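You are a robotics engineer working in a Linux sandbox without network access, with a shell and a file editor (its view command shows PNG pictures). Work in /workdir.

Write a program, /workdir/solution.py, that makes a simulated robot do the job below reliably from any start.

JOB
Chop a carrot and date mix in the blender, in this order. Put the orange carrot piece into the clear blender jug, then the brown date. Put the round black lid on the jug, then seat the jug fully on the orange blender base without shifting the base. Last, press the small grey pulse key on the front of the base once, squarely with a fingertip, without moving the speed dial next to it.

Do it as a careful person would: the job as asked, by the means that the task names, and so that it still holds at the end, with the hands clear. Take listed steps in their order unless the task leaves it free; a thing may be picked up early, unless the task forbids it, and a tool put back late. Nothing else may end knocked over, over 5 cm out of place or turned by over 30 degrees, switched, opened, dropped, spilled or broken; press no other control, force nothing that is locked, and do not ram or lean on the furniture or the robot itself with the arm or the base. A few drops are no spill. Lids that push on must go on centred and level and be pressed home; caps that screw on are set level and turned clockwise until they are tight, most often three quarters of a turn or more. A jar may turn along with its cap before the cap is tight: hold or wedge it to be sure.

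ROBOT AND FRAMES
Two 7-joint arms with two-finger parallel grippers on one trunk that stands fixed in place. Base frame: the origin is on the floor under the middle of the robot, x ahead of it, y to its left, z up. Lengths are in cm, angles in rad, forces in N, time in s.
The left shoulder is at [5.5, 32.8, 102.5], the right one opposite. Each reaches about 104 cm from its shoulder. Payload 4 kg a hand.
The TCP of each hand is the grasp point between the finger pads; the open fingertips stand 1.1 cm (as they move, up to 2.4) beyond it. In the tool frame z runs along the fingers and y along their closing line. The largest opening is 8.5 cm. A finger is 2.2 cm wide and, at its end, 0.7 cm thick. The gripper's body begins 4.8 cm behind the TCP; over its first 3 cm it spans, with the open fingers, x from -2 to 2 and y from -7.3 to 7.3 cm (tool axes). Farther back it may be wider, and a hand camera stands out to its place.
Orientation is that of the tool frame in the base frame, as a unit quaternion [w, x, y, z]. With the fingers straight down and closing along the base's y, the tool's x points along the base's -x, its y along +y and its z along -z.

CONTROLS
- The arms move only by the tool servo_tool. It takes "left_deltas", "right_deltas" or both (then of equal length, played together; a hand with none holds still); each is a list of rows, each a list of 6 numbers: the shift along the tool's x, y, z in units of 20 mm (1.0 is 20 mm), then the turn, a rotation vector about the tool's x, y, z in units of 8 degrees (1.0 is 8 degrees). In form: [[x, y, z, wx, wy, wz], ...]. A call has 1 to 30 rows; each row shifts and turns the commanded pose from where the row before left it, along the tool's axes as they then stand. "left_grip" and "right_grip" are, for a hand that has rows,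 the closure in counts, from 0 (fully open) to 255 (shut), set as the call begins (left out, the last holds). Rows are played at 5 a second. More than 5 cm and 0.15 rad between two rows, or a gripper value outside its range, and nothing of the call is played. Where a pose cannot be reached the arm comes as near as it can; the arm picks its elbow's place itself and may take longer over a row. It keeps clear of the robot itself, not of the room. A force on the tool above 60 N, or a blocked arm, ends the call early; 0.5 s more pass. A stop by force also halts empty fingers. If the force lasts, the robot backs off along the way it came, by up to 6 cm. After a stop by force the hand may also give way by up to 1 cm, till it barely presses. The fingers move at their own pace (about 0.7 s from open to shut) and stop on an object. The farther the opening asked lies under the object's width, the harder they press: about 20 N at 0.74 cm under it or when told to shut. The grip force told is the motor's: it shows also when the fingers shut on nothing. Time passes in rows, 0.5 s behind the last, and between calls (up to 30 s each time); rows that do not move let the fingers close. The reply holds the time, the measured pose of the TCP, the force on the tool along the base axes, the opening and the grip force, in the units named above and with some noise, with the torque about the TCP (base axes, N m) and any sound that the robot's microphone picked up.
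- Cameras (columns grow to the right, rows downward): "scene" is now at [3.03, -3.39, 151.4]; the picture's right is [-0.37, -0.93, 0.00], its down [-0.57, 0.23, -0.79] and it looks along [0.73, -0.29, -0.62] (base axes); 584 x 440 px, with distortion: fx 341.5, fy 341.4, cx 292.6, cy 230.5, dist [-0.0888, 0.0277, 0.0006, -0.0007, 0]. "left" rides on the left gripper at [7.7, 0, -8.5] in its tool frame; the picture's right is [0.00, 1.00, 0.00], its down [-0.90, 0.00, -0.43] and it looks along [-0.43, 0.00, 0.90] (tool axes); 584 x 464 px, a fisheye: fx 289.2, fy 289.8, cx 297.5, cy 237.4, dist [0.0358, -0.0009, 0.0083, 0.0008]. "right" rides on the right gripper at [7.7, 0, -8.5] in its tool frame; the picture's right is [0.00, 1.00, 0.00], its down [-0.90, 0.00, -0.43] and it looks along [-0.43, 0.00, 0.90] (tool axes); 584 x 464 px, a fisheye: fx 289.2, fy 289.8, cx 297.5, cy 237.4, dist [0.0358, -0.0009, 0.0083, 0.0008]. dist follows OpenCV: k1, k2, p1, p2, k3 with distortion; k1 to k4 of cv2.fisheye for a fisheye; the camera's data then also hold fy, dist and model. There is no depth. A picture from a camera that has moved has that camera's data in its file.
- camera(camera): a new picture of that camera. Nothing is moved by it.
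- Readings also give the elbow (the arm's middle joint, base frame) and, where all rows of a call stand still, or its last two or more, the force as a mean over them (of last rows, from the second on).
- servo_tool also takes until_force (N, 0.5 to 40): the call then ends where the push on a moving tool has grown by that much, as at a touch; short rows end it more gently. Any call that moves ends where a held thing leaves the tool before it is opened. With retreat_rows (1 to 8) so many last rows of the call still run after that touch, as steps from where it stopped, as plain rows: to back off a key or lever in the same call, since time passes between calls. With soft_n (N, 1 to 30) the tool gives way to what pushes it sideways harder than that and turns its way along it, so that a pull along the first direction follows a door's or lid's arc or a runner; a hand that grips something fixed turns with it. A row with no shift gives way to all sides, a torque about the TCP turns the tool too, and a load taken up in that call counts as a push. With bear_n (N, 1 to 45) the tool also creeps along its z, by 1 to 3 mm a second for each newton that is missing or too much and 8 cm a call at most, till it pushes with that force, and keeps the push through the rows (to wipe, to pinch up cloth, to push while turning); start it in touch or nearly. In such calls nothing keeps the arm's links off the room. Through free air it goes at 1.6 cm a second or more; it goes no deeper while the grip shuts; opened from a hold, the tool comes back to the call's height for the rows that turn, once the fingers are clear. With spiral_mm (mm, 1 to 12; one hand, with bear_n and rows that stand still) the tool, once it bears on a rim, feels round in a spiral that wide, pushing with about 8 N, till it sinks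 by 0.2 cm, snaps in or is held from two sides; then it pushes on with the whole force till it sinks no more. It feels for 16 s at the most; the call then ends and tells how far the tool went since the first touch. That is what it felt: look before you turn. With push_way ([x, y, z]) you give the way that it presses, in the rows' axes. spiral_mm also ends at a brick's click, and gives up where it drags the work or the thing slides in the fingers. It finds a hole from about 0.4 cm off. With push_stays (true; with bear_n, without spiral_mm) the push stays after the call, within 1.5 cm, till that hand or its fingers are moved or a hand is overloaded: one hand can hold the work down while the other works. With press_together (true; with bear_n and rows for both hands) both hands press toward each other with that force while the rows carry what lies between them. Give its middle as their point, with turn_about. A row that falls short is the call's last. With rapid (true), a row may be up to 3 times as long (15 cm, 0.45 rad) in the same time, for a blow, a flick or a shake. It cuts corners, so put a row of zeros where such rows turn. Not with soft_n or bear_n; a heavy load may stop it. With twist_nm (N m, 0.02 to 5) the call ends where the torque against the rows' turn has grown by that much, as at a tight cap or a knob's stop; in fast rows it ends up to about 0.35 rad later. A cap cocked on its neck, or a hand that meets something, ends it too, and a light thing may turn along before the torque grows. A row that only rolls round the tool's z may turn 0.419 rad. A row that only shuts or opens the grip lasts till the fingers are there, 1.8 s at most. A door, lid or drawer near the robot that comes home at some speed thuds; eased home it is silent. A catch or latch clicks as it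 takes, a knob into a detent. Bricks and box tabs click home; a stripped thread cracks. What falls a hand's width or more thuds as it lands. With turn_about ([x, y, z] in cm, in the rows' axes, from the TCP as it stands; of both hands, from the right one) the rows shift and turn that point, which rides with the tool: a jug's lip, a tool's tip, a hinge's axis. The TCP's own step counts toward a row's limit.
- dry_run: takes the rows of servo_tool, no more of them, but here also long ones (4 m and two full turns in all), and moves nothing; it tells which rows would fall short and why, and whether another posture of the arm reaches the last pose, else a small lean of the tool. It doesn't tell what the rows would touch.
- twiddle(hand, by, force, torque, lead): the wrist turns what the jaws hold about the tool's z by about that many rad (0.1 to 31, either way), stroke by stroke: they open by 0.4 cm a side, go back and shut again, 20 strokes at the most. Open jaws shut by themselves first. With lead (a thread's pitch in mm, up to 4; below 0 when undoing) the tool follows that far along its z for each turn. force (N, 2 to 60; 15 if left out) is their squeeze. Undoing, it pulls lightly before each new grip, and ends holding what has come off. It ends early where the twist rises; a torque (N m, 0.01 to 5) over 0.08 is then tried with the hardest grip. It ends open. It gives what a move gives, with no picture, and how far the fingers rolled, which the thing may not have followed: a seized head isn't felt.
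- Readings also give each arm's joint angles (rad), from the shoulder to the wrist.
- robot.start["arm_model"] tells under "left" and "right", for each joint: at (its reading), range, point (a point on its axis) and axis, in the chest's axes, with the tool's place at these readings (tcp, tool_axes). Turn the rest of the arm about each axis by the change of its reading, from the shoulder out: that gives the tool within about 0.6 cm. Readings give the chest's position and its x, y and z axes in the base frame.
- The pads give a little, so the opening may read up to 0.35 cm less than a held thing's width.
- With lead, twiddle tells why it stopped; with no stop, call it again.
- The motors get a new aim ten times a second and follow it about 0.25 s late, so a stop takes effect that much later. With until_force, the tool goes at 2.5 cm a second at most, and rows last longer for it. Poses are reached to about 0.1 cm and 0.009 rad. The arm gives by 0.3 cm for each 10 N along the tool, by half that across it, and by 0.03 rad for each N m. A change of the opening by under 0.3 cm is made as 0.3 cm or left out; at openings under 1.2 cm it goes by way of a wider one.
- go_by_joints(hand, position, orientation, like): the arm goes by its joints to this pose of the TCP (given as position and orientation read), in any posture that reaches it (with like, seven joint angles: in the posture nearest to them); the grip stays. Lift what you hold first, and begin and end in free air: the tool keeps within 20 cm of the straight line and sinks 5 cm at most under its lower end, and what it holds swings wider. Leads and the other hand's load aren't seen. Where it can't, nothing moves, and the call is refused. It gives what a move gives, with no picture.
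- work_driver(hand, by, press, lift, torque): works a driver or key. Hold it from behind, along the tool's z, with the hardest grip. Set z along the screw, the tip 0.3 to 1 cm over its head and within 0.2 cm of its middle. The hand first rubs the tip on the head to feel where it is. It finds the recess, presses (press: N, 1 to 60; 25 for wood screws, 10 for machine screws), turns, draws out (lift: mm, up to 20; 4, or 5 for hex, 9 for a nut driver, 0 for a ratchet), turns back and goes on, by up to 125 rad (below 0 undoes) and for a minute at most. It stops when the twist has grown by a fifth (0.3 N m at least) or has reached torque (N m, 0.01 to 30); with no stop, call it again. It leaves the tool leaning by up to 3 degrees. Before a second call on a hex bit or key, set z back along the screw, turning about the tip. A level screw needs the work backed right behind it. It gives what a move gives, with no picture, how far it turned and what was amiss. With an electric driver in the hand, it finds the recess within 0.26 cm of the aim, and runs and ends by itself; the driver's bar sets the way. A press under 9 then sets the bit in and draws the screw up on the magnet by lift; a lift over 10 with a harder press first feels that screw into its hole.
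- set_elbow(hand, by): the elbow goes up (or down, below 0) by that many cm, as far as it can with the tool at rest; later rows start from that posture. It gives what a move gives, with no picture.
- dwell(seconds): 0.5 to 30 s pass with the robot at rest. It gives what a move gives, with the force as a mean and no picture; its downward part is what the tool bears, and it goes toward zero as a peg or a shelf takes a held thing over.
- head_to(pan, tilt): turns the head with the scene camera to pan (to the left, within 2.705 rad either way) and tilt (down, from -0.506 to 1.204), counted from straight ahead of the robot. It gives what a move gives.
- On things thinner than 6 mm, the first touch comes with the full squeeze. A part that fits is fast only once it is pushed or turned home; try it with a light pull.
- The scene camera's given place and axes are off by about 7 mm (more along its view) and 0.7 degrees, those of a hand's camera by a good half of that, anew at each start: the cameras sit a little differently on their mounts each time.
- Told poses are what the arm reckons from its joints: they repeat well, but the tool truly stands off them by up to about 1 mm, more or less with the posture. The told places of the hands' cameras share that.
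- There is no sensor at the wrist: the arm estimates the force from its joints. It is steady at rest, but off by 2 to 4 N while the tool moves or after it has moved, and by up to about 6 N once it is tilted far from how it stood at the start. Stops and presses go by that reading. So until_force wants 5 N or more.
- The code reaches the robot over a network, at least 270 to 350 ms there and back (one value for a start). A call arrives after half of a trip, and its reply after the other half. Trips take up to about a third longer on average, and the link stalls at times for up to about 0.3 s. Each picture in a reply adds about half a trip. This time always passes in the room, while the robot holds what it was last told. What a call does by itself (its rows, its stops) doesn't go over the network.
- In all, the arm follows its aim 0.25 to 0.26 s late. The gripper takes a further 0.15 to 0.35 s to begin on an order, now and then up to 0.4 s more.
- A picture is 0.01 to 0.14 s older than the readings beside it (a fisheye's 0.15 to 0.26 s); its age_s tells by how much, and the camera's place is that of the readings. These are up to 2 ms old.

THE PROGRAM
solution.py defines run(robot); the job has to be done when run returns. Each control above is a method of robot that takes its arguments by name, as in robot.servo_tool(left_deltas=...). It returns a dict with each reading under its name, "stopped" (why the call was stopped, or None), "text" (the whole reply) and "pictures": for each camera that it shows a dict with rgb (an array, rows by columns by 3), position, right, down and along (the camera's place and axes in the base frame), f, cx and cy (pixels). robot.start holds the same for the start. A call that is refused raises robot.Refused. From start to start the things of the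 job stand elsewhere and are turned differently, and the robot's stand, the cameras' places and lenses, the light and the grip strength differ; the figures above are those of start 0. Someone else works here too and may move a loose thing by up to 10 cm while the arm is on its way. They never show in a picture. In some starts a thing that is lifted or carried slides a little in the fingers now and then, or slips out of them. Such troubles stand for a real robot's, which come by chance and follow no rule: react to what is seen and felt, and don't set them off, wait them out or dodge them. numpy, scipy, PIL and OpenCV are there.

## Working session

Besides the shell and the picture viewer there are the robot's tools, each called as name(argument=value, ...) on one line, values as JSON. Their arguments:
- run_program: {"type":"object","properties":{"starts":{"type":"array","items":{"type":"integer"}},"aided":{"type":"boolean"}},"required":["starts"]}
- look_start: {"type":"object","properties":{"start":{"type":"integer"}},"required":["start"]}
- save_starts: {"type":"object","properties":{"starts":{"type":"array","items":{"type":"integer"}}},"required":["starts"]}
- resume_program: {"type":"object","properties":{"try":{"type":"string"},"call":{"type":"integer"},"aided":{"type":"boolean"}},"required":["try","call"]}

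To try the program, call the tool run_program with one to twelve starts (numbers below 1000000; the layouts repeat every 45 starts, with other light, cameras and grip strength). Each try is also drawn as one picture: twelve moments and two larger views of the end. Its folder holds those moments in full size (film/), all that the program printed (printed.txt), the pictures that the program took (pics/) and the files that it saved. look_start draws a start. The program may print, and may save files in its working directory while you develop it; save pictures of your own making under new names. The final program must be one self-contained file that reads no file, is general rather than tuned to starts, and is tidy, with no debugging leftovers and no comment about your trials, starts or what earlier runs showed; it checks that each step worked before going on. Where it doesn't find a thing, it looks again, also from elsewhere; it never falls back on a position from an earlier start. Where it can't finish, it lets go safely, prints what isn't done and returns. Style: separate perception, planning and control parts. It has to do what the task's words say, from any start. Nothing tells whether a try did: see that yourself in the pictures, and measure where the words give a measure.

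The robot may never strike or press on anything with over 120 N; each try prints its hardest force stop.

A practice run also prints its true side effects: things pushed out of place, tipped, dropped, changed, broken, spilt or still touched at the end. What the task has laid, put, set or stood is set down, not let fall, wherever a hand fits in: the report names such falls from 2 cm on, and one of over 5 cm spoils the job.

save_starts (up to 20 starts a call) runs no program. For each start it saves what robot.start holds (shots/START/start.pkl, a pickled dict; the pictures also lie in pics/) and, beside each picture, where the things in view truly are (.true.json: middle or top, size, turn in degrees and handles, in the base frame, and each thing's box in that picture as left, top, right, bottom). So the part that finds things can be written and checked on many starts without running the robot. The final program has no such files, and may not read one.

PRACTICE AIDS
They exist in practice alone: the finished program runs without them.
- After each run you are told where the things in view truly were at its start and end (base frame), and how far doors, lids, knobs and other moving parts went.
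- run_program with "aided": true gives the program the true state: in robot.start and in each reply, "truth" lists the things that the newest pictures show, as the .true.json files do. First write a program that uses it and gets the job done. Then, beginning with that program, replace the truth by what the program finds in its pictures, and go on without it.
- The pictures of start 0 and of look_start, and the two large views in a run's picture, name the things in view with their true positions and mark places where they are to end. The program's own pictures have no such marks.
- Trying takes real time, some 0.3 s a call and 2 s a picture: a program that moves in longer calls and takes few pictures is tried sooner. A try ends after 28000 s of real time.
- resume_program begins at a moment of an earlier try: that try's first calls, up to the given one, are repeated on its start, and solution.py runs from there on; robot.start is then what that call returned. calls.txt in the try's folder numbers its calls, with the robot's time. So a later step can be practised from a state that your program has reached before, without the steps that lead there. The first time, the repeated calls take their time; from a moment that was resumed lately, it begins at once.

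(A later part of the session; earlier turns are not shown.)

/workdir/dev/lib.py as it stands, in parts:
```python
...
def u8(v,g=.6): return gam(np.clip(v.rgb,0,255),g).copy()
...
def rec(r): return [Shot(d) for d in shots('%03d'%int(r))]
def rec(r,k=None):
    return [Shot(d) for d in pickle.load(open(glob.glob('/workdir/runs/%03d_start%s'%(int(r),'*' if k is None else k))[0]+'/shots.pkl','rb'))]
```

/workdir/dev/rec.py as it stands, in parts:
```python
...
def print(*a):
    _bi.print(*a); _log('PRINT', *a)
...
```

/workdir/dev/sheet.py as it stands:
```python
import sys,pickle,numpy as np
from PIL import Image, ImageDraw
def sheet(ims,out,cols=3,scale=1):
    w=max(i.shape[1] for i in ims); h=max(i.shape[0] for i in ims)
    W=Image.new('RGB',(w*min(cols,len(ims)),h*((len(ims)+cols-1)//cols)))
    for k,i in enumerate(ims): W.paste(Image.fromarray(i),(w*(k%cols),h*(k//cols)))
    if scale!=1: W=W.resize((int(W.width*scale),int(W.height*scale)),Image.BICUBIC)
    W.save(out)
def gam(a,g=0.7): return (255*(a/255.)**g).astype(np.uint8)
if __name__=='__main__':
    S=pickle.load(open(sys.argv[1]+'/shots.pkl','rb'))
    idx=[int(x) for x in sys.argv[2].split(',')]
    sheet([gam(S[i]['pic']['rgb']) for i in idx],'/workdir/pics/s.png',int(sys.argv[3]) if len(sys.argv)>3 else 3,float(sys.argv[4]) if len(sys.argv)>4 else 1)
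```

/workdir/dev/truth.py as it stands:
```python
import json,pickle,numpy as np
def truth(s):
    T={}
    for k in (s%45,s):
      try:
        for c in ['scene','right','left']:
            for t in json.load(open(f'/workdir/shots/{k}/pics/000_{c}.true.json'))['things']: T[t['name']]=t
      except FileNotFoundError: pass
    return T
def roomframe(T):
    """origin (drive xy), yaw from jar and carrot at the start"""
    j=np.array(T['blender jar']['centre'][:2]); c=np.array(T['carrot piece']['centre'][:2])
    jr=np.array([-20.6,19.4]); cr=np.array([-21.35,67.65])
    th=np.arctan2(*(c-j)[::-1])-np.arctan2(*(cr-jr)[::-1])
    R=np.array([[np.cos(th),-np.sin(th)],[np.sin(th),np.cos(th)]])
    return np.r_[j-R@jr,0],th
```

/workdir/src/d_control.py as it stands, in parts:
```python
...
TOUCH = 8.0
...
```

run_program(starts=[1,2,0,26], aided=true)

```text
start 1: the program ran to its end; ended at 560 s after 209 calls; force stops 2, the hardest at 82 N; side effects: blender lid on the floor; carrot piece on the floor; date on the floor; blender lid was dropped, not set down; picture: runs/020_start1/film.png
truly, at the start (base frame, cm): carrot piece middle [61.1, -1.4, 86.3], turned 175.0 degrees; blender jar middle [57.4, -49.5, 97.5], turned 130.0 degrees; date middle [66.8, 8.9, 85.8], turned 158.0 degrees; blender lid middle [60.0, -18.9, 87.5], turned 83.0 degrees; blender pulse key middle [65.3, -73.7, 96.4], slid to -0.0 (shut 0.0, open 0.4); blender speed dial middle [65.2, -67.5, 95.7], turned to 0.0 degrees (shut 0.0, open 100.0); blender beater middle [59.1, -48.1, 88.0], turned to -0.0 degrees (shut 0.0, open 360.0); faceted water tumbler middle [76.2, 35.4, 93.8], turned 175.0 degrees; juicer switch middle [73.4, -45.5, 91.5], turned to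 -0.0 degrees (shut 0.0, open 44.0)
truly, at the end (base frame, cm): carrot piece middle [82.8, -70.7, 106.6], turned -21.0 degrees; blender jar middle [76.6, -75.8, 111.9], turned 139.0 degrees; blender lid middle [65.0, -77.1, 119.6], turned 81.0 degrees; blender jar mouth top [66.2, -76.7, 119.1], turned 139.0 degrees; blender drive top [80.3, -71.3, 101.5], turned -97.0 degrees; blender pulse key middle [69.4, -73.9, 96.4], slid to -0.0 (shut 0.0, open 0.4); blender speed dial middle [69.6, -67.7, 95.7], turned to 0.0 degrees (shut 0.0, open 100.0); blender beater middle [84.8, -71.7, 108.4], turned to 73.0 degrees (shut 0.0, open 360.0); small pail middle [67.2, -91.0, 103.0], turned 175.0 degrees; blender middle [80.2, -71.3, 93.9], turned -97.0 degrees; blender plug middle [94.7, -83.5, 102.0], turned -95.0 degrees; juicer switch middle [73.4, -45.5, 91.5], turned to -0.0 degrees (shut 0.0, open 44.0)
truly, parts that move: blender pulse key slides from 0 (shut) to 4 (open) mm: -0 at the start, -0 to -0 on the way, -0 at the end; blender speed dial turns from 0 (shut) to 100 (open) degrees: 0 at the start, 0 to 0 on the way, 0 at the end; blender beater turns from 0 (shut) to 360 (open) degrees: -0 at the start, -0 to 73 on the way, 73 at the end; juicer switch turns from 0 (shut) to 44 (open) degrees: -0 at the start, -0 to -0 on the way, -0 at the end; jar low cupboard door turns from 0 (shut) to 100 (open) degrees: -0 at the start, -0 to -0 on the way, -0 at the end
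Trouble: the right arm finds no free way.
Trouble: the right arm does not get to its aim.
Trouble: the jug was not found.
Trouble: the right arm was stopped on its way.
Trouble: the right arm was stopped on its way.
Not done: seat the jug on the base; press the pulse key; take the hand away.
t 559 real 1216 cpu 94 pics 86

start 2: the program crashed; ended at 328 s after 126 calls; force stops 0; side effects: blender jar is still touched; picture: runs/020_start2/film.png
truly, at the start (base frame, cm): carrot piece middle [29.8, 51.0, 86.3], turned -133.0 degrees; blender jar middle [65.9, 19.0, 97.5], turned -178.0 degrees; date middle [43.2, 47.0, 85.8], turned -154.0 degrees; blender lid middle [49.5, 36.1, 87.5], turned -133.0 degrees; blender jar mouth top [65.8, 21.2, 109.9], turned -178.0 degrees; blender drive top [94.1, 21.0, 101.5], turned -43.0 degrees; blender speed dial middle [84.9, 14.3, 95.7], turned to 0.0 degrees (shut 0.0, open 100.0); 10 litre water bottle middle [72.5, -27.7, 108.0], turned -133.0 degrees; 20 litre water bottle middle [50.2, -35.7, 111.0], turned -133.0 degrees; steel table spoon middle [47.7, 56.3, 94.1], turned 48.0 degrees; steel table spoon middle [53.9, 55.7, 94.1], turned 119.0 degrees; steel table spoon middle [46.6, 62.4, 94.1], turned -24.0 degrees; cutlery basket middle [51.3, 60.2, 91.5], turned -133.0 degrees; steel table spoon middle [56.4, 61.3, 94.0], turned -169.0 degrees; deep plastic bowl middle [62.1, -58.2, 115.4], turned -133.0 degrees; dish liquid bottle middle [34.3, -44.2, 102.9], turned -103.0 degrees
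truly, at the end (base frame, cm): carrot piece middle [76.5, 13.6, 98.0], turned 40.0 degrees; blender jar middle [73.3, 15.1, 106.3], turned 140.0 degrees; date middle [78.2, 16.9, 96.8], turned -94.0 degrees; blender lid middle [68.7, 20.8, 118.3], turned -174.0 degrees; blender jar mouth top [69.4, 20.3, 117.2], turned 140.0 degrees; blender drive top [94.1, 21.0, 101.5], turned -43.0 degrees; blender pulse key middle [89.9, 10.6, 96.4], slid to -0.0 (shut 0.0, open 0.4); blender beater middle [78.7, 14.2, 98.2], turned to -5.4 degrees (shut 0.0, open 360.0); blender middle [94.0, 21.0, 93.9], turned -43.0 degrees; 20 litre water bottle middle [50.2, -35.7, 111.0], turned -133.0 degrees; lid middle [34.3, -44.2, 117.3], turned -103.0 degrees; centrifugal juicer middle [70.1, 44.2, 102.9], turned -42.0 degrees; small pail middle [104.8, 1.7, 103.0], turned -133.0 degrees; 10 litre water bottle middle [72.5, -27.7, 108.0], turned -133.0 degrees; milk powder tin middle [104.8, 1.7, 90.7], turned -83.0 degrees; dish liquid bottle middle [34.3, -44.2, 102.9], turned -103.0 degrees
truly, parts that move: blender speed dial turns from 0 (shut) to 100 (open) degrees: 0 at the start, 0 to 0 on the way, 0 at the end; blender beater turns from 0 (shut) to 360 (open) degrees: -0 at the start, -10 to 4.9 on the way, -5.4 at the end; juicer switch turns from 0 (shut) to 44 (open) degrees: -0 at the start, -0 to -0 on the way, -0 at the end; blender pulse key slides from 0 (shut) to 4 (open) mm: -0 at the start, -0 to -0 on the way, -0 at the end
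Trouble: a finger met something on the way to the lid.
Trouble: the jug was not found.
Trouble: the left arm met something.
Trouble: the left arm met something.
t 327 real 866 cpu 31 pics 42
Traceback (most recent call last):
  File "solution.py", line 2070, in run
    try: _run(_Proxy(robot))
         ~~~~^^^^^^^^^^^^^^^
  File "solution.py", line 1972, in run
    cook.attempt(step, tries)
    ~~~~~~~~~~~~^^^^^^^^^^^^^
  File "solution.py", line 2066, in _att
    _S.cook = self; _S.step = getattr(step, '__name__', None) or step.args[0]; _log('=== STEP', _S.step); return _a(self, step, tries)
                                                                                                                 ~~^^^^^^^^^^^^^^^^^^^
  File "solution.py", line 1724, in attempt
    return step()
  File "solution.py", line 1901, in seat_jug
    self.present_handle()
    ~~~~~~~~~~~~~~~~~~~^^
  File "solution.py", line 1860, in present_handle
    jug = self.scout.locate("jug", whole=True)
  File "solution.py", line 1661, in locate
    for _ in self.sightings(name, whole):
             ~~~~~~~~~~~~~~^^^^^^^^^^^^^
  File "solution.py", line 1647, in sightings
    if self.look("scene", name, anywhere=True) and knows():
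       ~~~~~~~~~^^^^^^^^^^^^^^^^^^^^^^^^^^^^^^
  File "solution.py", line 1583, in look
    return {other: self.kitchen.spot(other, view, anywhere and other == name, other == name)
           ~~~~~~~~~~~~~~~~~~~~~~~~~~~~~~~~~~~~~~~~~~~~~~~~~~~~~~~~~~~~~~~~~~~~~~~~~~~~~~~~~
KeyError: 'jug'

start 0: the program crashed; ended at 243 s after 89 calls; force stops 0; side effects: blender lid is still touched; picture: runs/020_start0/film.png
truly, at the start (base frame, cm): carrot piece middle [54.5, 10.1, 86.3], turned -177.0 degrees; blender jar middle [57.6, -38.1, 97.5], turned 138.0 degrees; date middle [72.9, 16.2, 85.8], turned 74.0 degrees; blender lid middle [58.1, -14.4, 87.5], turned -177.0 degrees; blender jar mouth top [59.2, -36.4, 109.9], turned 138.0 degrees; blender drive top [79.2, -56.4, 101.5], turned -87.0 degrees; blender beater middle [59.2, -36.4, 88.0], turned to -0.0 degrees (shut 0.0, open 360.0); faceted water tumbler middle [64.2, 48.7, 93.8], turned -177.0 degrees; faceted water tumbler middle [73.0, 43.9, 93.8], turned -177.0 degrees; juicer switch middle [72.9, -31.9, 91.5], turned to -0.0 degrees (shut 0.0, open 44.0); faceted water tumbler middle [65.9, 58.5, 93.8], turned -177.0 degrees; 10 litre water bottle middle [29.6, -75.9, 108.0], turned -177.0 degrees; 20 litre water bottle middle [8.0, -65.9, 111.0], turned -177.0 degrees
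truly, at the end (base frame, cm): carrot piece middle [61.0, -38.6, 88.8], turned -179.0 degrees; blender jar middle [57.5, -41.2, 97.6], turned 147.0 degrees; date middle [55.6, -38.3, 88.1], turned 125.0 degrees; blender lid middle [58.5, -39.6, 111.5], turned -154.0 degrees; blender jar mouth top [58.4, -39.7, 110.1], turned 147.0 degrees; blender drive top [79.2, -56.4, 101.5], turned -87.0 degrees; blender pulse key middle [68.9, -60.9, 96.4], slid to -0.0 (shut 0.0, open 0.4); blender speed dial middle [67.9, -54.8, 95.7], turned to 0.0 degrees (shut 0.0, open 100.0); blender beater middle [58.9, -39.1, 88.2], turned to -55.1 degrees (shut 0.0, open 360.0); steel table spoon middle [70.9, 1.2, 94.1], turned 3.0 degrees; steel table spoon middle [74.5, 6.4, 94.1], turned -69.0 degrees; juicer switch middle [72.9, -31.9, 91.5], turned to -0.0 degrees (shut 0.0, open 44.0); steel table spoon middle [74.9, -3.6, 94.1], turned 75.0 degrees; blender middle [79.1, -56.4, 93.9], turned -87.0 degrees; steel table spoon middle [80.4, 4.7, 94.0], turned -141.0 degrees; cutlery basket middle [76.3, 1.5, 91.5], turned -177.0 degrees
truly, parts that move: blender beater turns from 0 (shut) to 360 (open) degrees: -0 at the start, -55.4 to -0 on the way, -55.1 at the end; juicer switch turns from 0 (shut) to 44 (open) degrees: -0 at the start, -0 to -0 on the way, -0 at the end; blender pulse key slides from 0 (shut) to 4 (open) mm: -0 at the start, -0 to -0 on the way, -0 at the end; blender speed dial turns from 0 (shut) to 100 (open) degrees: 0 at the start, 0 to 0 on the way, 0 at the end
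Trouble: the jug does not lie right in the hand.
Trouble: the right arm met something.
t 242 real 495 cpu 30 pics 32
Traceback (most recent call last):
  File "solution.py", line 2070, in run
    try: _run(_Proxy(robot))
         ~~~~^^^^^^^^^^^^^^^
  File "solution.py", line 1972, in run
    cook.attempt(step, tries)
    ~~~~~~~~~~~~^^^^^^^^^^^^^
  File "solution.py", line 2066, in _att
    _S.cook = self; _S.step = getattr(step, '__name__', None) or step.args[0]; _log('=== STEP', _S.step); return _a(self, step, tries)
                                                                                                                 ~~^^^^^^^^^^^^^^^^^^^
  File "solution.py", line 1724, in attempt
    return step()
  File "solution.py", line 1901, in seat_jug
    self.present_handle()
    ~~~~~~~~~~~~~~~~~~~^^
  File "solution.py", line 1860, in present_handle
    jug = self.scout.locate("jug", whole=True)
  File "solution.py", line 1661, in locate
    for _ in self.sightings(name, whole):
             ~~~~~~~~~~~~~~^^^^^^^^^^^^^
  File "solution.py", line 1647, in sightings
    if self.look("scene", name, anywhere=True) and knows():
       ~~~~~~~~~^^^^^^^^^^^^^^^^^^^^^^^^^^^^^^
  File "solution.py", line 1583, in look
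    return {other: self.kitchen.spot(other, view, anywhere and other == name, other == name)
           ~~~~~~~~~~~~~~~~~~~~~~~~~~~~~~~~~~~~~~~~~~~~~~~~~~~~~~~~~~~~~~~~~~~~~~~~~~~~~~~~~
KeyError: 'jug'

start 26: the program ran to its end; ended at 304 s after 110 calls; force stops 0; side effects: none; picture: runs/020_start26/film.png
truly, at the start (base frame, cm): carrot piece middle [51.1, -37.5, 86.3], turned 139.0 degrees; blender jar middle [20.1, -74.5, 97.5], turned 94.0 degrees; date middle [58.2, -43.9, 85.8], turned -136.0 degrees; blender lid middle [36.8, -57.7, 87.5], turned 139.0 degrees; blender jar mouth top [22.4, -74.3, 109.9], turned 94.0 degrees; blender drive top [23.0, -102.6, 101.5], turned -131.0 degrees; blender speed dial middle [16.0, -93.7, 95.7], turned to 0.0 degrees (shut 0.0, open 100.0); steel table spoon middle [56.9, -55.3, 94.1], turned -41.0 degrees; steel table spoon middle [63.0, -53.9, 94.1], turned -113.0 degrees; steel table spoon middle [56.5, -61.5, 94.1], turned 31.0 degrees; steel table spoon middle [66.1, -59.2, 94.0], turned 175.0 degrees; cutlery basket middle [61.0, -58.8, 91.5], turned 139.0 degrees; steel table spoon middle [62.1, -63.8, 94.0], turned 103.0 degrees; faceted water tumbler middle [87.8, -25.8, 93.8], turned 139.0 degrees; faceted water tumbler middle [84.7, -16.3, 93.8], turned 139.0 degrees
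truly, at the end (base frame, cm): carrot piece middle [19.3, -81.3, 89.1], turned 52.0 degrees; blender jar middle [19.1, -79.1, 97.5], turned 86.0 degrees; date middle [24.0, -78.0, 87.5], turned 101.0 degrees; blender lid middle [21.5, -79.3, 111.3], turned 102.0 degrees; blender jar mouth top [21.3, -79.2, 109.9], turned 86.0 degrees; blender pulse key middle [12.5, -98.8, 96.4], slid to -0.0 (shut 0.0, open 0.4); blender speed dial middle [16.0, -93.7, 95.7], turned to 0.0 degrees (shut 0.0, open 100.0); blender beater middle [21.3, -79.2, 88.0], turned to 0.8 degrees (shut 0.0, open 360.0); juicer switch middle [35.5, -80.6, 91.5], turned to -0.0 degrees (shut 0.0, open 44.0); centrifugal juicer middle [45.3, -77.9, 102.9], turned -131.0 degrees; steel table spoon middle [56.5, -61.5, 94.1], turned 31.0 degrees; blender middle [22.9, -102.6, 93.9], turned -131.0 degrees; steel table spoon middle [62.1, -63.8, 94.0], turned 103.0 degrees; cutlery basket middle [61.0, -58.8, 91.5], turned 139.0 degrees
truly, parts that move: blender speed dial turns from 0 (shut) to 100 (open) degrees: 0 at the start, 0 to 0 on the way, 0 at the end; tin low cupboard door turns from 0 (shut) to 100 (open) degrees: 0 at the start, 0 to 0 on the way, 0 at the end; juicer switch turns from 0 (shut) to 44 (open) degrees: -0 at the start, -0 to -0 on the way, -0 at the end; blender beater turns from 0 (shut) to 360 (open) degrees: -0 at the start, -7.9 to 0.8 on the way, 0.8 at the end; blender pulse key slides from 0 (shut) to 4 (open) mm: -0 at the start, -0 to -0 on the way, -0 at the end
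Trouble: there is no free way for the jug.
Trouble: the jug does not lie right in the hand.
Trouble: the jug does not lie right in the hand.
Trouble: the right arm finds no free way.
Not done: seat the jug on the base; press the pulse key; take the hand away.
t 303 real 652 cpu 41 pics 32
```

```bash
cd /workdir && cat > dev/lg.sh <<'EOF'
# lg.sh run start from-step [n]
sed -n "/=== STEP $3/,\$p" /workdir/runs/$(printf %03d $1)_start$2/log.txt | sed 's/stopped in row/row/; s/the force on the tool changed by as much as was asked.*/TOUCH/; s/  */ /g' | cut -c1-${W:-150} | head -${4:-60}
EOF
sh dev/lg.sh 20 1 seat_jug 70
```

```text
 213 === STEP seat_jug
 213 plan L cost 0.09 (0.06) lead 1 route None yaw -45 pitch 59 [ 0.29 -0.24 -0.39 1.56 -0.18 1.29 0.18]
 217 L servo 5 [-52.8 71.2 38.8] F [-0.8 -1.3 -1.1] w 8.51
 220 R servo 7 _grip=201 [-30. 37.2 37.3] F [ 1.3 0.3 -1.1] w 1.77
 220 plan R cost 0.55 (0.20) lead 1 route None yaw -54 pitch -3 [0.65 0.82 0.04 2.34 1.48 1.61 1.47]
 224 R servo 16 [-32.4 26.5 17. ] F [1.9 0. 0.3] w 1.77
 224 PIC 30 right eye [-43.1 28.6 15.9]
 224 see 30 r base s0.84 n110 err [ 0.05 -0.05 0.01] 1deg
 224 see 30 r jug s0.62 n156 err [-0.13 0.01 -0.06] 3deg
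 228 R servo 7 [-27.5 19.8 15.6] F [ 1.9 0.7 -0.7] w 1.77
 228 PIC 31 right eye [-38.2 21.6 14.5]
 228 see 31 r base s0.84 n110 err [-0.05 -0.04 -0.01] -1deg
 228 see 31 r jug s0.58 n133 err [-0.22 0.01 -0.13] -1deg
 232 R servo 15 force=8.0 [-24.7 14.8 16. ] F [ 1.8 1.1 -0.7] w 1.77
 236 R servo 7 _grip=0 [-24.7 14.9 16. ] F [2.5 1.7 0.5] w 8.44
 239 R servo 9 [-24.7 14.9 17.8] F [ 1. 1. -5.8] w 8.51
 239 PIC 32 right eye [-35.2 17.2 16.8]
 239 HELD 32 find_hooked_jug s0.57 n68 err [-1.12 1.91 0.35] 16deg tilt 2.9/6
 239 see 32 r base s0.86 n97 err [ 0.05 -0.07 -0.05] 0deg
 247 R servo 30 [-12.5 -1.7 37.5] F [ 0.8 0.6 -6.5] w 8.51
 249 R servo 8 [-4.3 -7. 37.7] F [ 1.3 0.7 -5.9] w 8.51
 249 PIC 33 scene eye [-78.9 59.8 66.6]
 249 PIC 34 right eye [-14.8 -4.5 36.5]
 249 HELD 34 find_hooked_jug s0.56 n71 err [0. 0.3 0.12] 3deg tilt 1.7/5
 255 R servo 13 [-4.5 -6.3 35.8] F [ 1.4 0.9 -6.8] w 8.51
 255 PIC 35 right eye [-15.2 -6.3 34.2]
 255 HELD 35 find_hooked_jug s0.61 n85 err [ 0.2 -0.52 -0.15] -3deg tilt 2.4/3
 258 R servo 7 [-4.8 -6. 36. ] F [ 1.1 0.7 -6.4] w 8.51
 261 R servo 12 force=13.6 [-4.9 -6. 33.3] F [ 0.5 0.5 -5.5] w 8.51
 261 PIC 36 right eye [-15.5 -7. 31.3]
 261 HELD 36 find_hooked_jug s0.68 n79 err [-1.26 0.53 -0.11] 4deg tilt 4.0/1
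 261 SITS False [-1.71 1.07 -0.05] tilt 4.0 [('blender lid', [76.1, -70.8, 127.9], 1), ('blender jar mouth', [76.1, -70.6, 126.5], None), ('blender dr
 264 R servo 7 [-4.9 -6. 36.1] F [ 0.1 -0.3 -7.2] w 8.51
 264 PIC 37 right eye [-15.5 -6.9 34.1]
 264 HELD 37 find_hooked_jug s0.65 n82 err [-1.42 0.62 -0.02] 4deg tilt 4.6/1
 267 R servo 8 [-4.2 -6.2 35.6] F [ 0.7 1.1 -6.6] w 8.51
 267 PIC 38 right eye [-14.7 -6.1 32.9]
 267 HELD 38 find_hooked_jug s0.69 n80 err [-1.17 0.72 -0.19] 4deg tilt 0.5/4
 269 R servo 2 [-4.3 -6.1 35.8] F [ 1. 0.9 -7.1] w 8.51
 273 R servo 13 force=13.6 [-4.3 -6.1 33.5] F [-2.8 1.5 3.7] w 8.47
 274 R servo 4 force=13.6 [-4.3 -6.1 33.4] F [-4.3 3.2 8.1] w 8.4
 274 PIC 39 right eye [-14.8 -5.9 30.7]
 274 HELD 39 find_hooked_jug s0.50 n68 err [-2.43 1.85 -0.56] 18deg tilt 1.0/6
 274 SITS False [-2.12 2.15 0.63] tilt 1.0 [('blender lid', [75.8, -70.7, 129.2], 6), ('blender jar mouth', [75.9, -70.6, 127.8], None), ('blender dri
 277 R servo 7 [-4. -6.1 35.1] F [ 1.3 0.1 -6.4] w 8.51
 279 R servo 4 [-4.3 -6. 36.2] F [ 0.6 -0.6 -5.7] w 8.51
 279 PIC 40 right eye [-14.8 -5.9 33.5]
 279 HELD 40 find_hooked_jug s0.69 n73 err [-0.72 0.58 -0.09] 5deg tilt 1.4/5
 281 R servo 4 [-4.6 -5.8 35. ] F [ 1.7 0.1 -5.6] w 8.51
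 281 PIC 41 right eye [-15.2 -5.4 32.5]
 281 HELD 41 find_hooked_jug s0.68 n86 err [-0.21 -0.07 -0.07] -0deg tilt 2.8/4
 284 R servo 7 [-4.5 -5.5 35.1] F [ 0.9 0. -6.4] w 8.51
 288 R servo 13 force=13.6 [-4.7 -5.7 33.1] F [-2. -2. 5.2] w 8.44
 290 R servo 5 force=13.6 [-4.7 -5.7 33.1] F [-3.7 -4.1 11.4] w 8.4
 292 R servo 6 force=13.6 [-4.7 -5.7 33.1] F [-5.2 -5.9 17.5] w 8.4
 292 PRINT Trouble: the right arm does not get to its aim.
 299 R servo 29 [-24.4 15.2 35.8] F [ 0.4 1. -1. ] w 8.51
 300 R servo 3 [-25.1 14.5 37.7] F [ 2. 1.2 -1.4] w 8.51
 305 R servo 19 [-23.9 15.3 18.8] F [ 0.5 -0.4 0.2] w 8.51
 308 R servo 14 force=13.6 [-23.9 15.5 15.8] F [ 0.7 -0.9 0.5] w 8.51
 312 R servo 7 _grip=201 [-23.9 15.5 15.8] F [ 0.8 -0.8 0.5] w 1.77
 314 R servo 8 [-31.1 22.3 14.5] F [1.2 0.8 0.6] w 1.77
 314 plan R cost 0.79 (0.20) lead None route 2 yaw -56 pitch -3 [ 0.54 0.84 -0.13 2.29 1.45 1.74 1.49]
 318 R JOINTS err 0.01 q [ 0.49 0.93 -0.23 2.35 1.46 1.78 1.08] [-33.6 26.8 13.6] F [2.4 0.5 0.2] w 1.77
 321 R JOINTS err 0.01 q [ 0.54 0.84 -0.13 2.29 1.45 1.74 1.49] [-32.4 27. 16.8] F [ 0.2 0.6 -0.1] w 1.77
 321 plan R cost 0.26 (0.20) lead 1 route None yaw -56 pitch -3 [ 0.55 0.83 -0.12 2.29 1.45 1.73 1.49]
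 322 R servo 2 [-32.4 26.9 16.8] F [0.3 0.6 0. ] w 1.77
 322 PIC 42 right eye [-43. 29.3 15.7]
 322 see 42 r base s0.92 n110 err [ 0.07 -0.02 -0.01] 1deg
 322 see 42 r jug none
```

```bash
cd /workdir && sh dev/lg.sh 20 2 seat_jug 80 | tail -32;  echo; sh dev/lg.sh 20 0 seat_jug 50 | tail -22; echo; sh dev/lg.sh 20 26 seat_jug 60
```

```text
 274 HELD 35 find_hooked_jug s0.52 n75 err [-0.41 -0.33 -0.59] 3deg tilt 2.9/10
 274 SITS False [ 0.17 -0.13 0.77] tilt 2.9 [('blender lid', [93.5, 19.2, 129.3], 10), ('blender jar mouth', [93.8, 19.5, 127.9], None), ('blender dri
 277 L servo 7 [-3.6 -7.1 33.2] F [-3.1 -0.2 2.9] w 8.59
 279 L servo 7 [-4. -7.1 34.9] F [-0.3 -1.1 -7. ] w 8.44
 281 L servo 3 [-3.9 -6.9 35.5] F [-1.4 -1.3 -6.2] w 8.44
 281 PIC 36 left eye [-15.6 -6.3 33. ]
 281 HELD 36 find_hooked_jug s0.55 n58 err [-2.66 -0.87 0.1 ] 17deg tilt 4.0/7
 284 L servo 12 [-3.6 -6.8 34.7] F [-1.3 -0.5 -6.4] w 8.44
 284 PIC 37 left eye [-14.8 -3.9 31.3]
 284 HELD 37 find_hooked_jug s0.61 n57 err [-4.83 -0.79 -0.04] 32deg tilt 1.0/11
 292 L servo 14 [-3.5 -7.7 34.7] F [-0.9 -0.6 -6.7] w 8.44
 295 L servo 13 force=13.6 [-4.2 -7.5 33.6] F [-0.4 -1.1 1.8] w 8.47 !! row 13 (left hand): TOUCH
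 295 PIC 38 left eye [-14.1 -1.9 30.1]
 295 HELD 38 find_hooked_jug s0.64 n50 err [-6.82 0.14 -0.01] 47deg tilt 2.5/12
 295 SITS False [-3.07 0.19 1.86] tilt 2.5 [('blender lid', [97.1, 18.9, 129.7], 12), ('blender drive', [94.1, 21.0, 101.5], None)]
 298 L servo 7 [-4.1 -7.6 36. ] F [-0.9 -2.7 -6.5] w 8.47
 300 L servo 2 [-4.1 -7.6 36.5] F [-0.6 -2.4 -6.8] w 8.47
 300 PIC 39 left eye [-14.1 -1.9 33. ]
 300 HELD 39 find_hooked_jug s0.71 n50 err [-6.86 0.15 0.38] 46deg tilt 3.4/11
 304 L servo 14 [-4.8 -8. 34.4] F [ 0.4 -2. -6.8] w 8.47
 304 PIC 40 left eye [-13.1 -0.3 30.6]
 304 HELD 40 find_hooked_jug s0.74 n40 err [-8.11 1.52 -0.01] 56deg tilt 1.9/13
 307 L servo 10 [-4.7 -8.9 33. ] F [-0.3 -1.6 -6.7] w 8.47 !! the left wrist leant on something, up to 11 N
 310 L servo 4 [-4.6 -8.9 33.1] F [ 0.6 -2.1 -6.8] w 8.47 !! the left wrist leant on something, up to 9 N stops so far: 1 row 4 (left hand): the arm w
 310 PRINT Trouble: the left arm met something.
 317 L servo 30 [-19.2 2.8 36.8] F [-2.8 -1.7 -5.1] w 8.44 !! the left wrist leant on something, up to 7 N stops so far: 1
 320 L servo 10 [-25. 13.6 37.3] F [-1.5 -2.8 -6.7] w 8.44 !! stops so far: 1
 326 L servo 30 [-23.8 12.3 22.1] F [-6. -0.1 -0.3] w 8.59 !! the left upper arm leant on something, up to 35 N hardest press of base, trunk or arm so
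 328 L servo 4 [-23.8 12.4 22.3] F [-3.3 -1.1 -2.2] w 8.55 !! the left upper arm leant on something, up to 68 N hardest press of base, trunk or arm so
 328 PRINT Trouble: the left arm met something.
 328 PIC 41 scene eye [-74. 56.7 66.4]
 328 PRINT t 327 real 866 cpu 31 pics 42

 209 see 26 r jug s0.55 n157 err [-0.13 0. -0.16] 0deg
 212 R servo 7 [-27. 20.2 15.6] F [-0.4 -4.1 1.2] w 1.77
 212 PIC 27 right eye [-38.1 24. 14.4]
 212 see 27 r base s0.88 n110 err [-0.19 -0.17 -0.02] -1deg
 212 see 27 r jug s0.69 n132 err [-0.04 0.04 -0.13] 3deg
 217 R servo 14 force=8.0 [-23.8 14.3 15.9] F [-1. -1.7 1.3] w 1.77
 220 R servo 7 _grip=0 [-23.9 14.2 16. ] F [ 0.4 -2.7 1.6] w 8.51
 222 R servo 10 [-23.8 14.2 18. ] F [ 0.7 -2.9 -1.7] w 8.47
 222 PIC 28 right eye [-35.2 17.2 16.9]
 222 HELD 28 find_hooked_jug s0.40 n73 err [-0.81 0.19 1.1 ] -13deg tilt 1.7/0
 222 see 28 r base s0.92 n97 err [-0.13 -0.12 -0.01] -1deg
 230 R servo 30 [-12.1 -1.4 37.6] F [-0.2 -4.1 0.1] w 8.51
 233 R servo 7 [-5.2 -6.1 37.7] F [-1. -2.4 1.3] w 8.51
 233 PIC 29 scene eye [-73.8 56.6 66.2]
 233 PIC 30 right eye [-16.5 -3. 36.5]
 233 HELD 30 find_hooked_jug none
 233 PRINT Trouble: the jug does not lie right in the hand.
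 239 R servo 23 [-24.2 14. 37.8] F [-0.1 -3.1 1.8] w 8.51
 242 R servo 16 [-25.1 14. 34.3] F [-0.1 -2.3 7.8] w 8.28 !! stops so far: 1 row 11 (right hand): the arm was blocked (hand on something outside); the
 242 PRINT Trouble: the right arm met something.
 242 PIC 31 scene eye [-73.8 56.6 66.2]
 242 PRINT t 242 real 495 cpu 30 pics 32

 156 === STEP seat_jug
 162 R servo 7 _grip=135 [-31.2 36.3 37.6] F [ 1. 0.8 -0.4] w 4.01
 162 plan R cost 0.82 (0.22) lead None route 2 yaw 44 pitch 55 [-1.91 0.4 0.05 1.39 -0.56 1.65 2.08]
 165 R JOINTS err 0.07 q [-1.41 -0.03 0.21 1.3 0.19 1.56 1.85] [-39.5 8. 39.9] F [ 0.9 -0.3 -0.1] w 4.01
 168 R JOINTS err 0.03 q [-1.91 0.4 0.05 1.39 -0.56 1.65 2.08] [-30.2 10.1 24.2] F [-1.6 0.7 1.5] w 4.01
 168 plan R cost 0.22 (0.22) lead 1 route None yaw 44 pitch 55 [-1.89 0.4 0.09 1.39 -0.57 1.66 2.09]
 170 R servo 2 [-30.1 10.2 24.3] F [-1.3 -0.2 0.1] w 4.01
 170 PIC 18 right eye [-29. 11.1 35.6]
 170 see 18 r base s0.89 n134 err [ 0.09 0.07 -0.03] 0deg
 170 see 18 r jug s0.60 n121 err [0.1 0.14 0.01] 0deg
 175 R servo 18 force=8.0 [-26.9 13.2 17.9] F [ 0.1 -0.1 1.1] w 4.01
 178 R servo 7 _grip=255 [-26.9 13.1 17.9] F [ 0.2 -0.4 2. ] w 1.6
 184 R servo 25 [-29.4 17.3 17.9] F [-1. 0.7 -0.1] w 1.6
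 187 R servo 7 _grip=135 [-29.4 17.3 17.9] F [-0.2 -0.3 -0.1] w 4.01
 189 R servo 7 [-33.7 15.7 24.4] F [-0.9 0.3 -0.8] w 4.01
 189 PIC 19 right eye [-32.3 16.1 35.6]
 189 see 19 r base s0.89 n166 err [ 0.18 -0.04 -0.18] 0deg
 189 see 19 r jug s0.56 n121 err [ 0.15 0.1 -0.04] -0deg
 195 R servo 7 _grip=201 [-33.8 15.9 24.4] F [-0.9 0.3 -0.7] w 1.8
 195 plan R cost 1.47 (0.28) lead None route 3 yaw -78 pitch -4 [-0.28 0.87 -0.38 2.32 1.06 1.89 1.34]
 199 R JOINTS err 0.04 q [-1.68 0.03 0.04 2.08 -0.16 1.42 1.81] [-45.2 30.2 15.3] F [-0.2 -1.4 0.7] w 1.8
 202 R JOINTS err 0.01 q [-0.86 0.32 -0.04 2.13 0.43 1.43 1.56] [-45.4 27.5 12.1] F [0.7 0.9 1.1] w 1.8
 205 R JOINTS err 0.02 q [-0.28 0.87 -0.38 2.32 1.06 1.89 1.34] [-29.1 31.5 17.2] F [0.7 3.1 0.6] w 1.8
 205 plan R cost 0.84 (0.28) lead 1 route None yaw -78 pitch -4 [-0.27 0.86 -0.36 2.32 1.06 1.88 1.34]
 207 R servo 2 [-29.2 31.5 17.2] F [0.9 3.1 1. ] w 1.8
 207 PIC 20 right eye [-38.3 38.1 15.8]
 207 see 20 r base s0.86 n109 at [-0.2 -0.3 -0.1] yaw -40 tilt 0.0
 207 see 20 r jug s0.54 n156 err [-0.08 0.01 -0.02] 2deg
 210 R servo 7 [-27.6 23.4 15.6] F [ 0.5 3.6 -0.7] w 1.8
 210 PIC 21 right eye [-37. 29.6 14.2]
 210 see 21 r base s0.88 n96 at [ 0.2 -0.1 -0.1] yaw -40 tilt 0.0
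 210 see 21 r jug s0.53 n140 err [ 0.09 0.04 -0.05] 2deg
 215 R servo 14 force=8.0 [-26.3 17.8 16. ] F [ 2.2 4.4 -1.5] w 1.8
 218 R servo 7 _grip=0 [-26.3 17.9 16. ] F [ 3.1 4.2 -0.4] w 8.43
 221 R servo 10 [-26.3 17.8 17.9] F [ 0.7 3.2 -7. ] w 8.53
 221 PIC 22 right eye [-35.6 24.1 16.6]
 221 HELD 22 find_hooked_jug s0.56 n77 err [0.51 0.84 0.66] 8deg tilt 2.7/5
 221 see 22 r base s0.68 n91 at [-0.3 0.2 -0. ] yaw -41 tilt 0.0
 221 PRINT Trouble: there is no free way for the jug.
 224 R servo 4 [-25.5 17. 19.5] F [ 1.3 2.1 -8.3] w 8.53
 227 R servo 14 force=13.6 [-25.4 16.9 16.3] F [ 0.5 3.6 -0.9] w 8.53
 231 R servo 7 _grip=201 [-25.5 16.9 16.3] F [0.3 3.7 0.2] w 1.84
 233 R servo 8 [-28.3 26.4 15.8] F [ 1.1 2.3 -1.5] w 1.84
 233 plan R cost 0.95 (0.76) lead 1 route None yaw -83 pitch -3 [-0.25 0.85 -0.23 2.19 1.07 1.85 1.5 ]
 239 R servo 3 [-27.6 31.3 17. ] F [1.3 3.1 0.2] w 1.84
 239 PIC 23 right eye [-36.1 38.7 15.7]
 239 see 23 r base s0.77 n103 at [ 0.1 -0. -0. ] yaw -40 tilt 0.0
 239 see 23 r jug s0.57 n156 err [-0.06 0.11 0.03] 2deg
 239 plan R cost 1.03 (0.76) lead 1 route None yaw -80 pitch -3 [-0.21 0.82 -0.13 2.27 1.13 1.75 1.49]
 241 R servo 2 [-27.3 29.2 17.2] F [ 2. 4. -0.4] w 1.84
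 241 PIC 24 right eye [-36.2 36.2 15.8]
 241 see 24 r base s0.85 n104 at [ 0.1 -0.1 -0. ] yaw -40 tilt 0.0
 241 see 24 r jug s0.63 n155 err [-0.06 0.08 0.03] 2deg
 245 R servo 7 [-25.9 21.7 15.8] F [ 1.2 4.1 -0.3] w 1.84
 245 PIC 25 right eye [-34.6 28.8 14.4]
 245 see 25 r base s0.92 n82 at [ 0. 0. -0.] yaw -40 tilt 0.0
 245 see 25 r jug s0.59 n126 err [0.06 0.15 0.06] 1deg
 249 R servo 13 force=8.0 [-25.1 16. 16.1] F [ 2.9 4.6 -0.4] w 1.84
 253 R servo 7 _grip=0 [-25.1 16. 16.1] F [ 1.1 2.8 -1. ] w 8.53
 256 R servo 10 [-25. 16. 18.] F [ 0.2 3.2 -5.3] w 8.53
```

```bash
cd /workdir/dev && cat > /tmp/a.py <<'EOF'
from lib import *
ims=[]
for k,i in ((1,32),(1,36),(1,39),(0,27),(0,28),(2,35)):
    s=rec(20,k)[i]; ims.append(u8(s.view,.8)); print(k,i,{n:(t.get('centre',t.get('top')),t.get('yaw'),t.get('tilt')) for n,t in s.T.items() if n in('blender jar','blender beater','blender jar mouth','blender lid')})
sheet(ims,'/tmp/a.png',3)
EOF
./py /tmp/a.py
```

```text
1 32 {'blender jar': ([57.3, -50.5, 98.1], 115.0, 6), 'blender lid': ([60.7, -50.0, 111.7], 34.0, 6), 'blender jar mouth': ([60.6, -49.8, 110.3], 115.0, None), 'blender beater': ([58.5, -49.3, 88.5], None, None)}
1 36 {'blender jar': ([74.3, -72.0, 114.0], 133.0, 1), 'blender lid': ([76.1, -70.8, 127.9], 53.0, 1), 'blender jar mouth': ([76.1, -70.6, 126.5], 133.0, None), 'blender beater': ([75.9, -70.3, 104.6], None, None)}
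1 39 {'blender jar': ([75.4, -72.4, 115.2], 128.0, 6), 'blender lid': ([75.8, -70.7, 129.2], 48.0, 6), 'blender jar mouth': ([75.9, -70.6, 127.8], 128.0, None)}
0 27 {'blender jar': ([57.6, -38.1, 97.5], 138.0, 0), 'blender lid': ([59.4, -36.4, 111.3], -177.0, 0), 'blender jar mouth': ([59.2, -36.4, 109.9], 138.0, None), 'blender beater': ([59.2, -36.4, 88.0], None, None)}
0 28 {'blender jar': ([59.1, -39.4, 97.5], 149.0, 0), 'blender lid': ([60.5, -37.2, 111.4], -165.0, 0), 'blender jar mouth': ([60.3, -37.4, 110.0], 149.0, None), 'blender beater': ([60.2, -37.4, 88.0], None, None)}
2 35 {'blender jar': ([95.5, 18.6, 115.4], -179.0, 10), 'blender lid': ([93.5, 19.2, 129.3], -138.0, 10), 'blender jar mouth': ([93.8, 19.5, 127.9], -179.0, None)}
```

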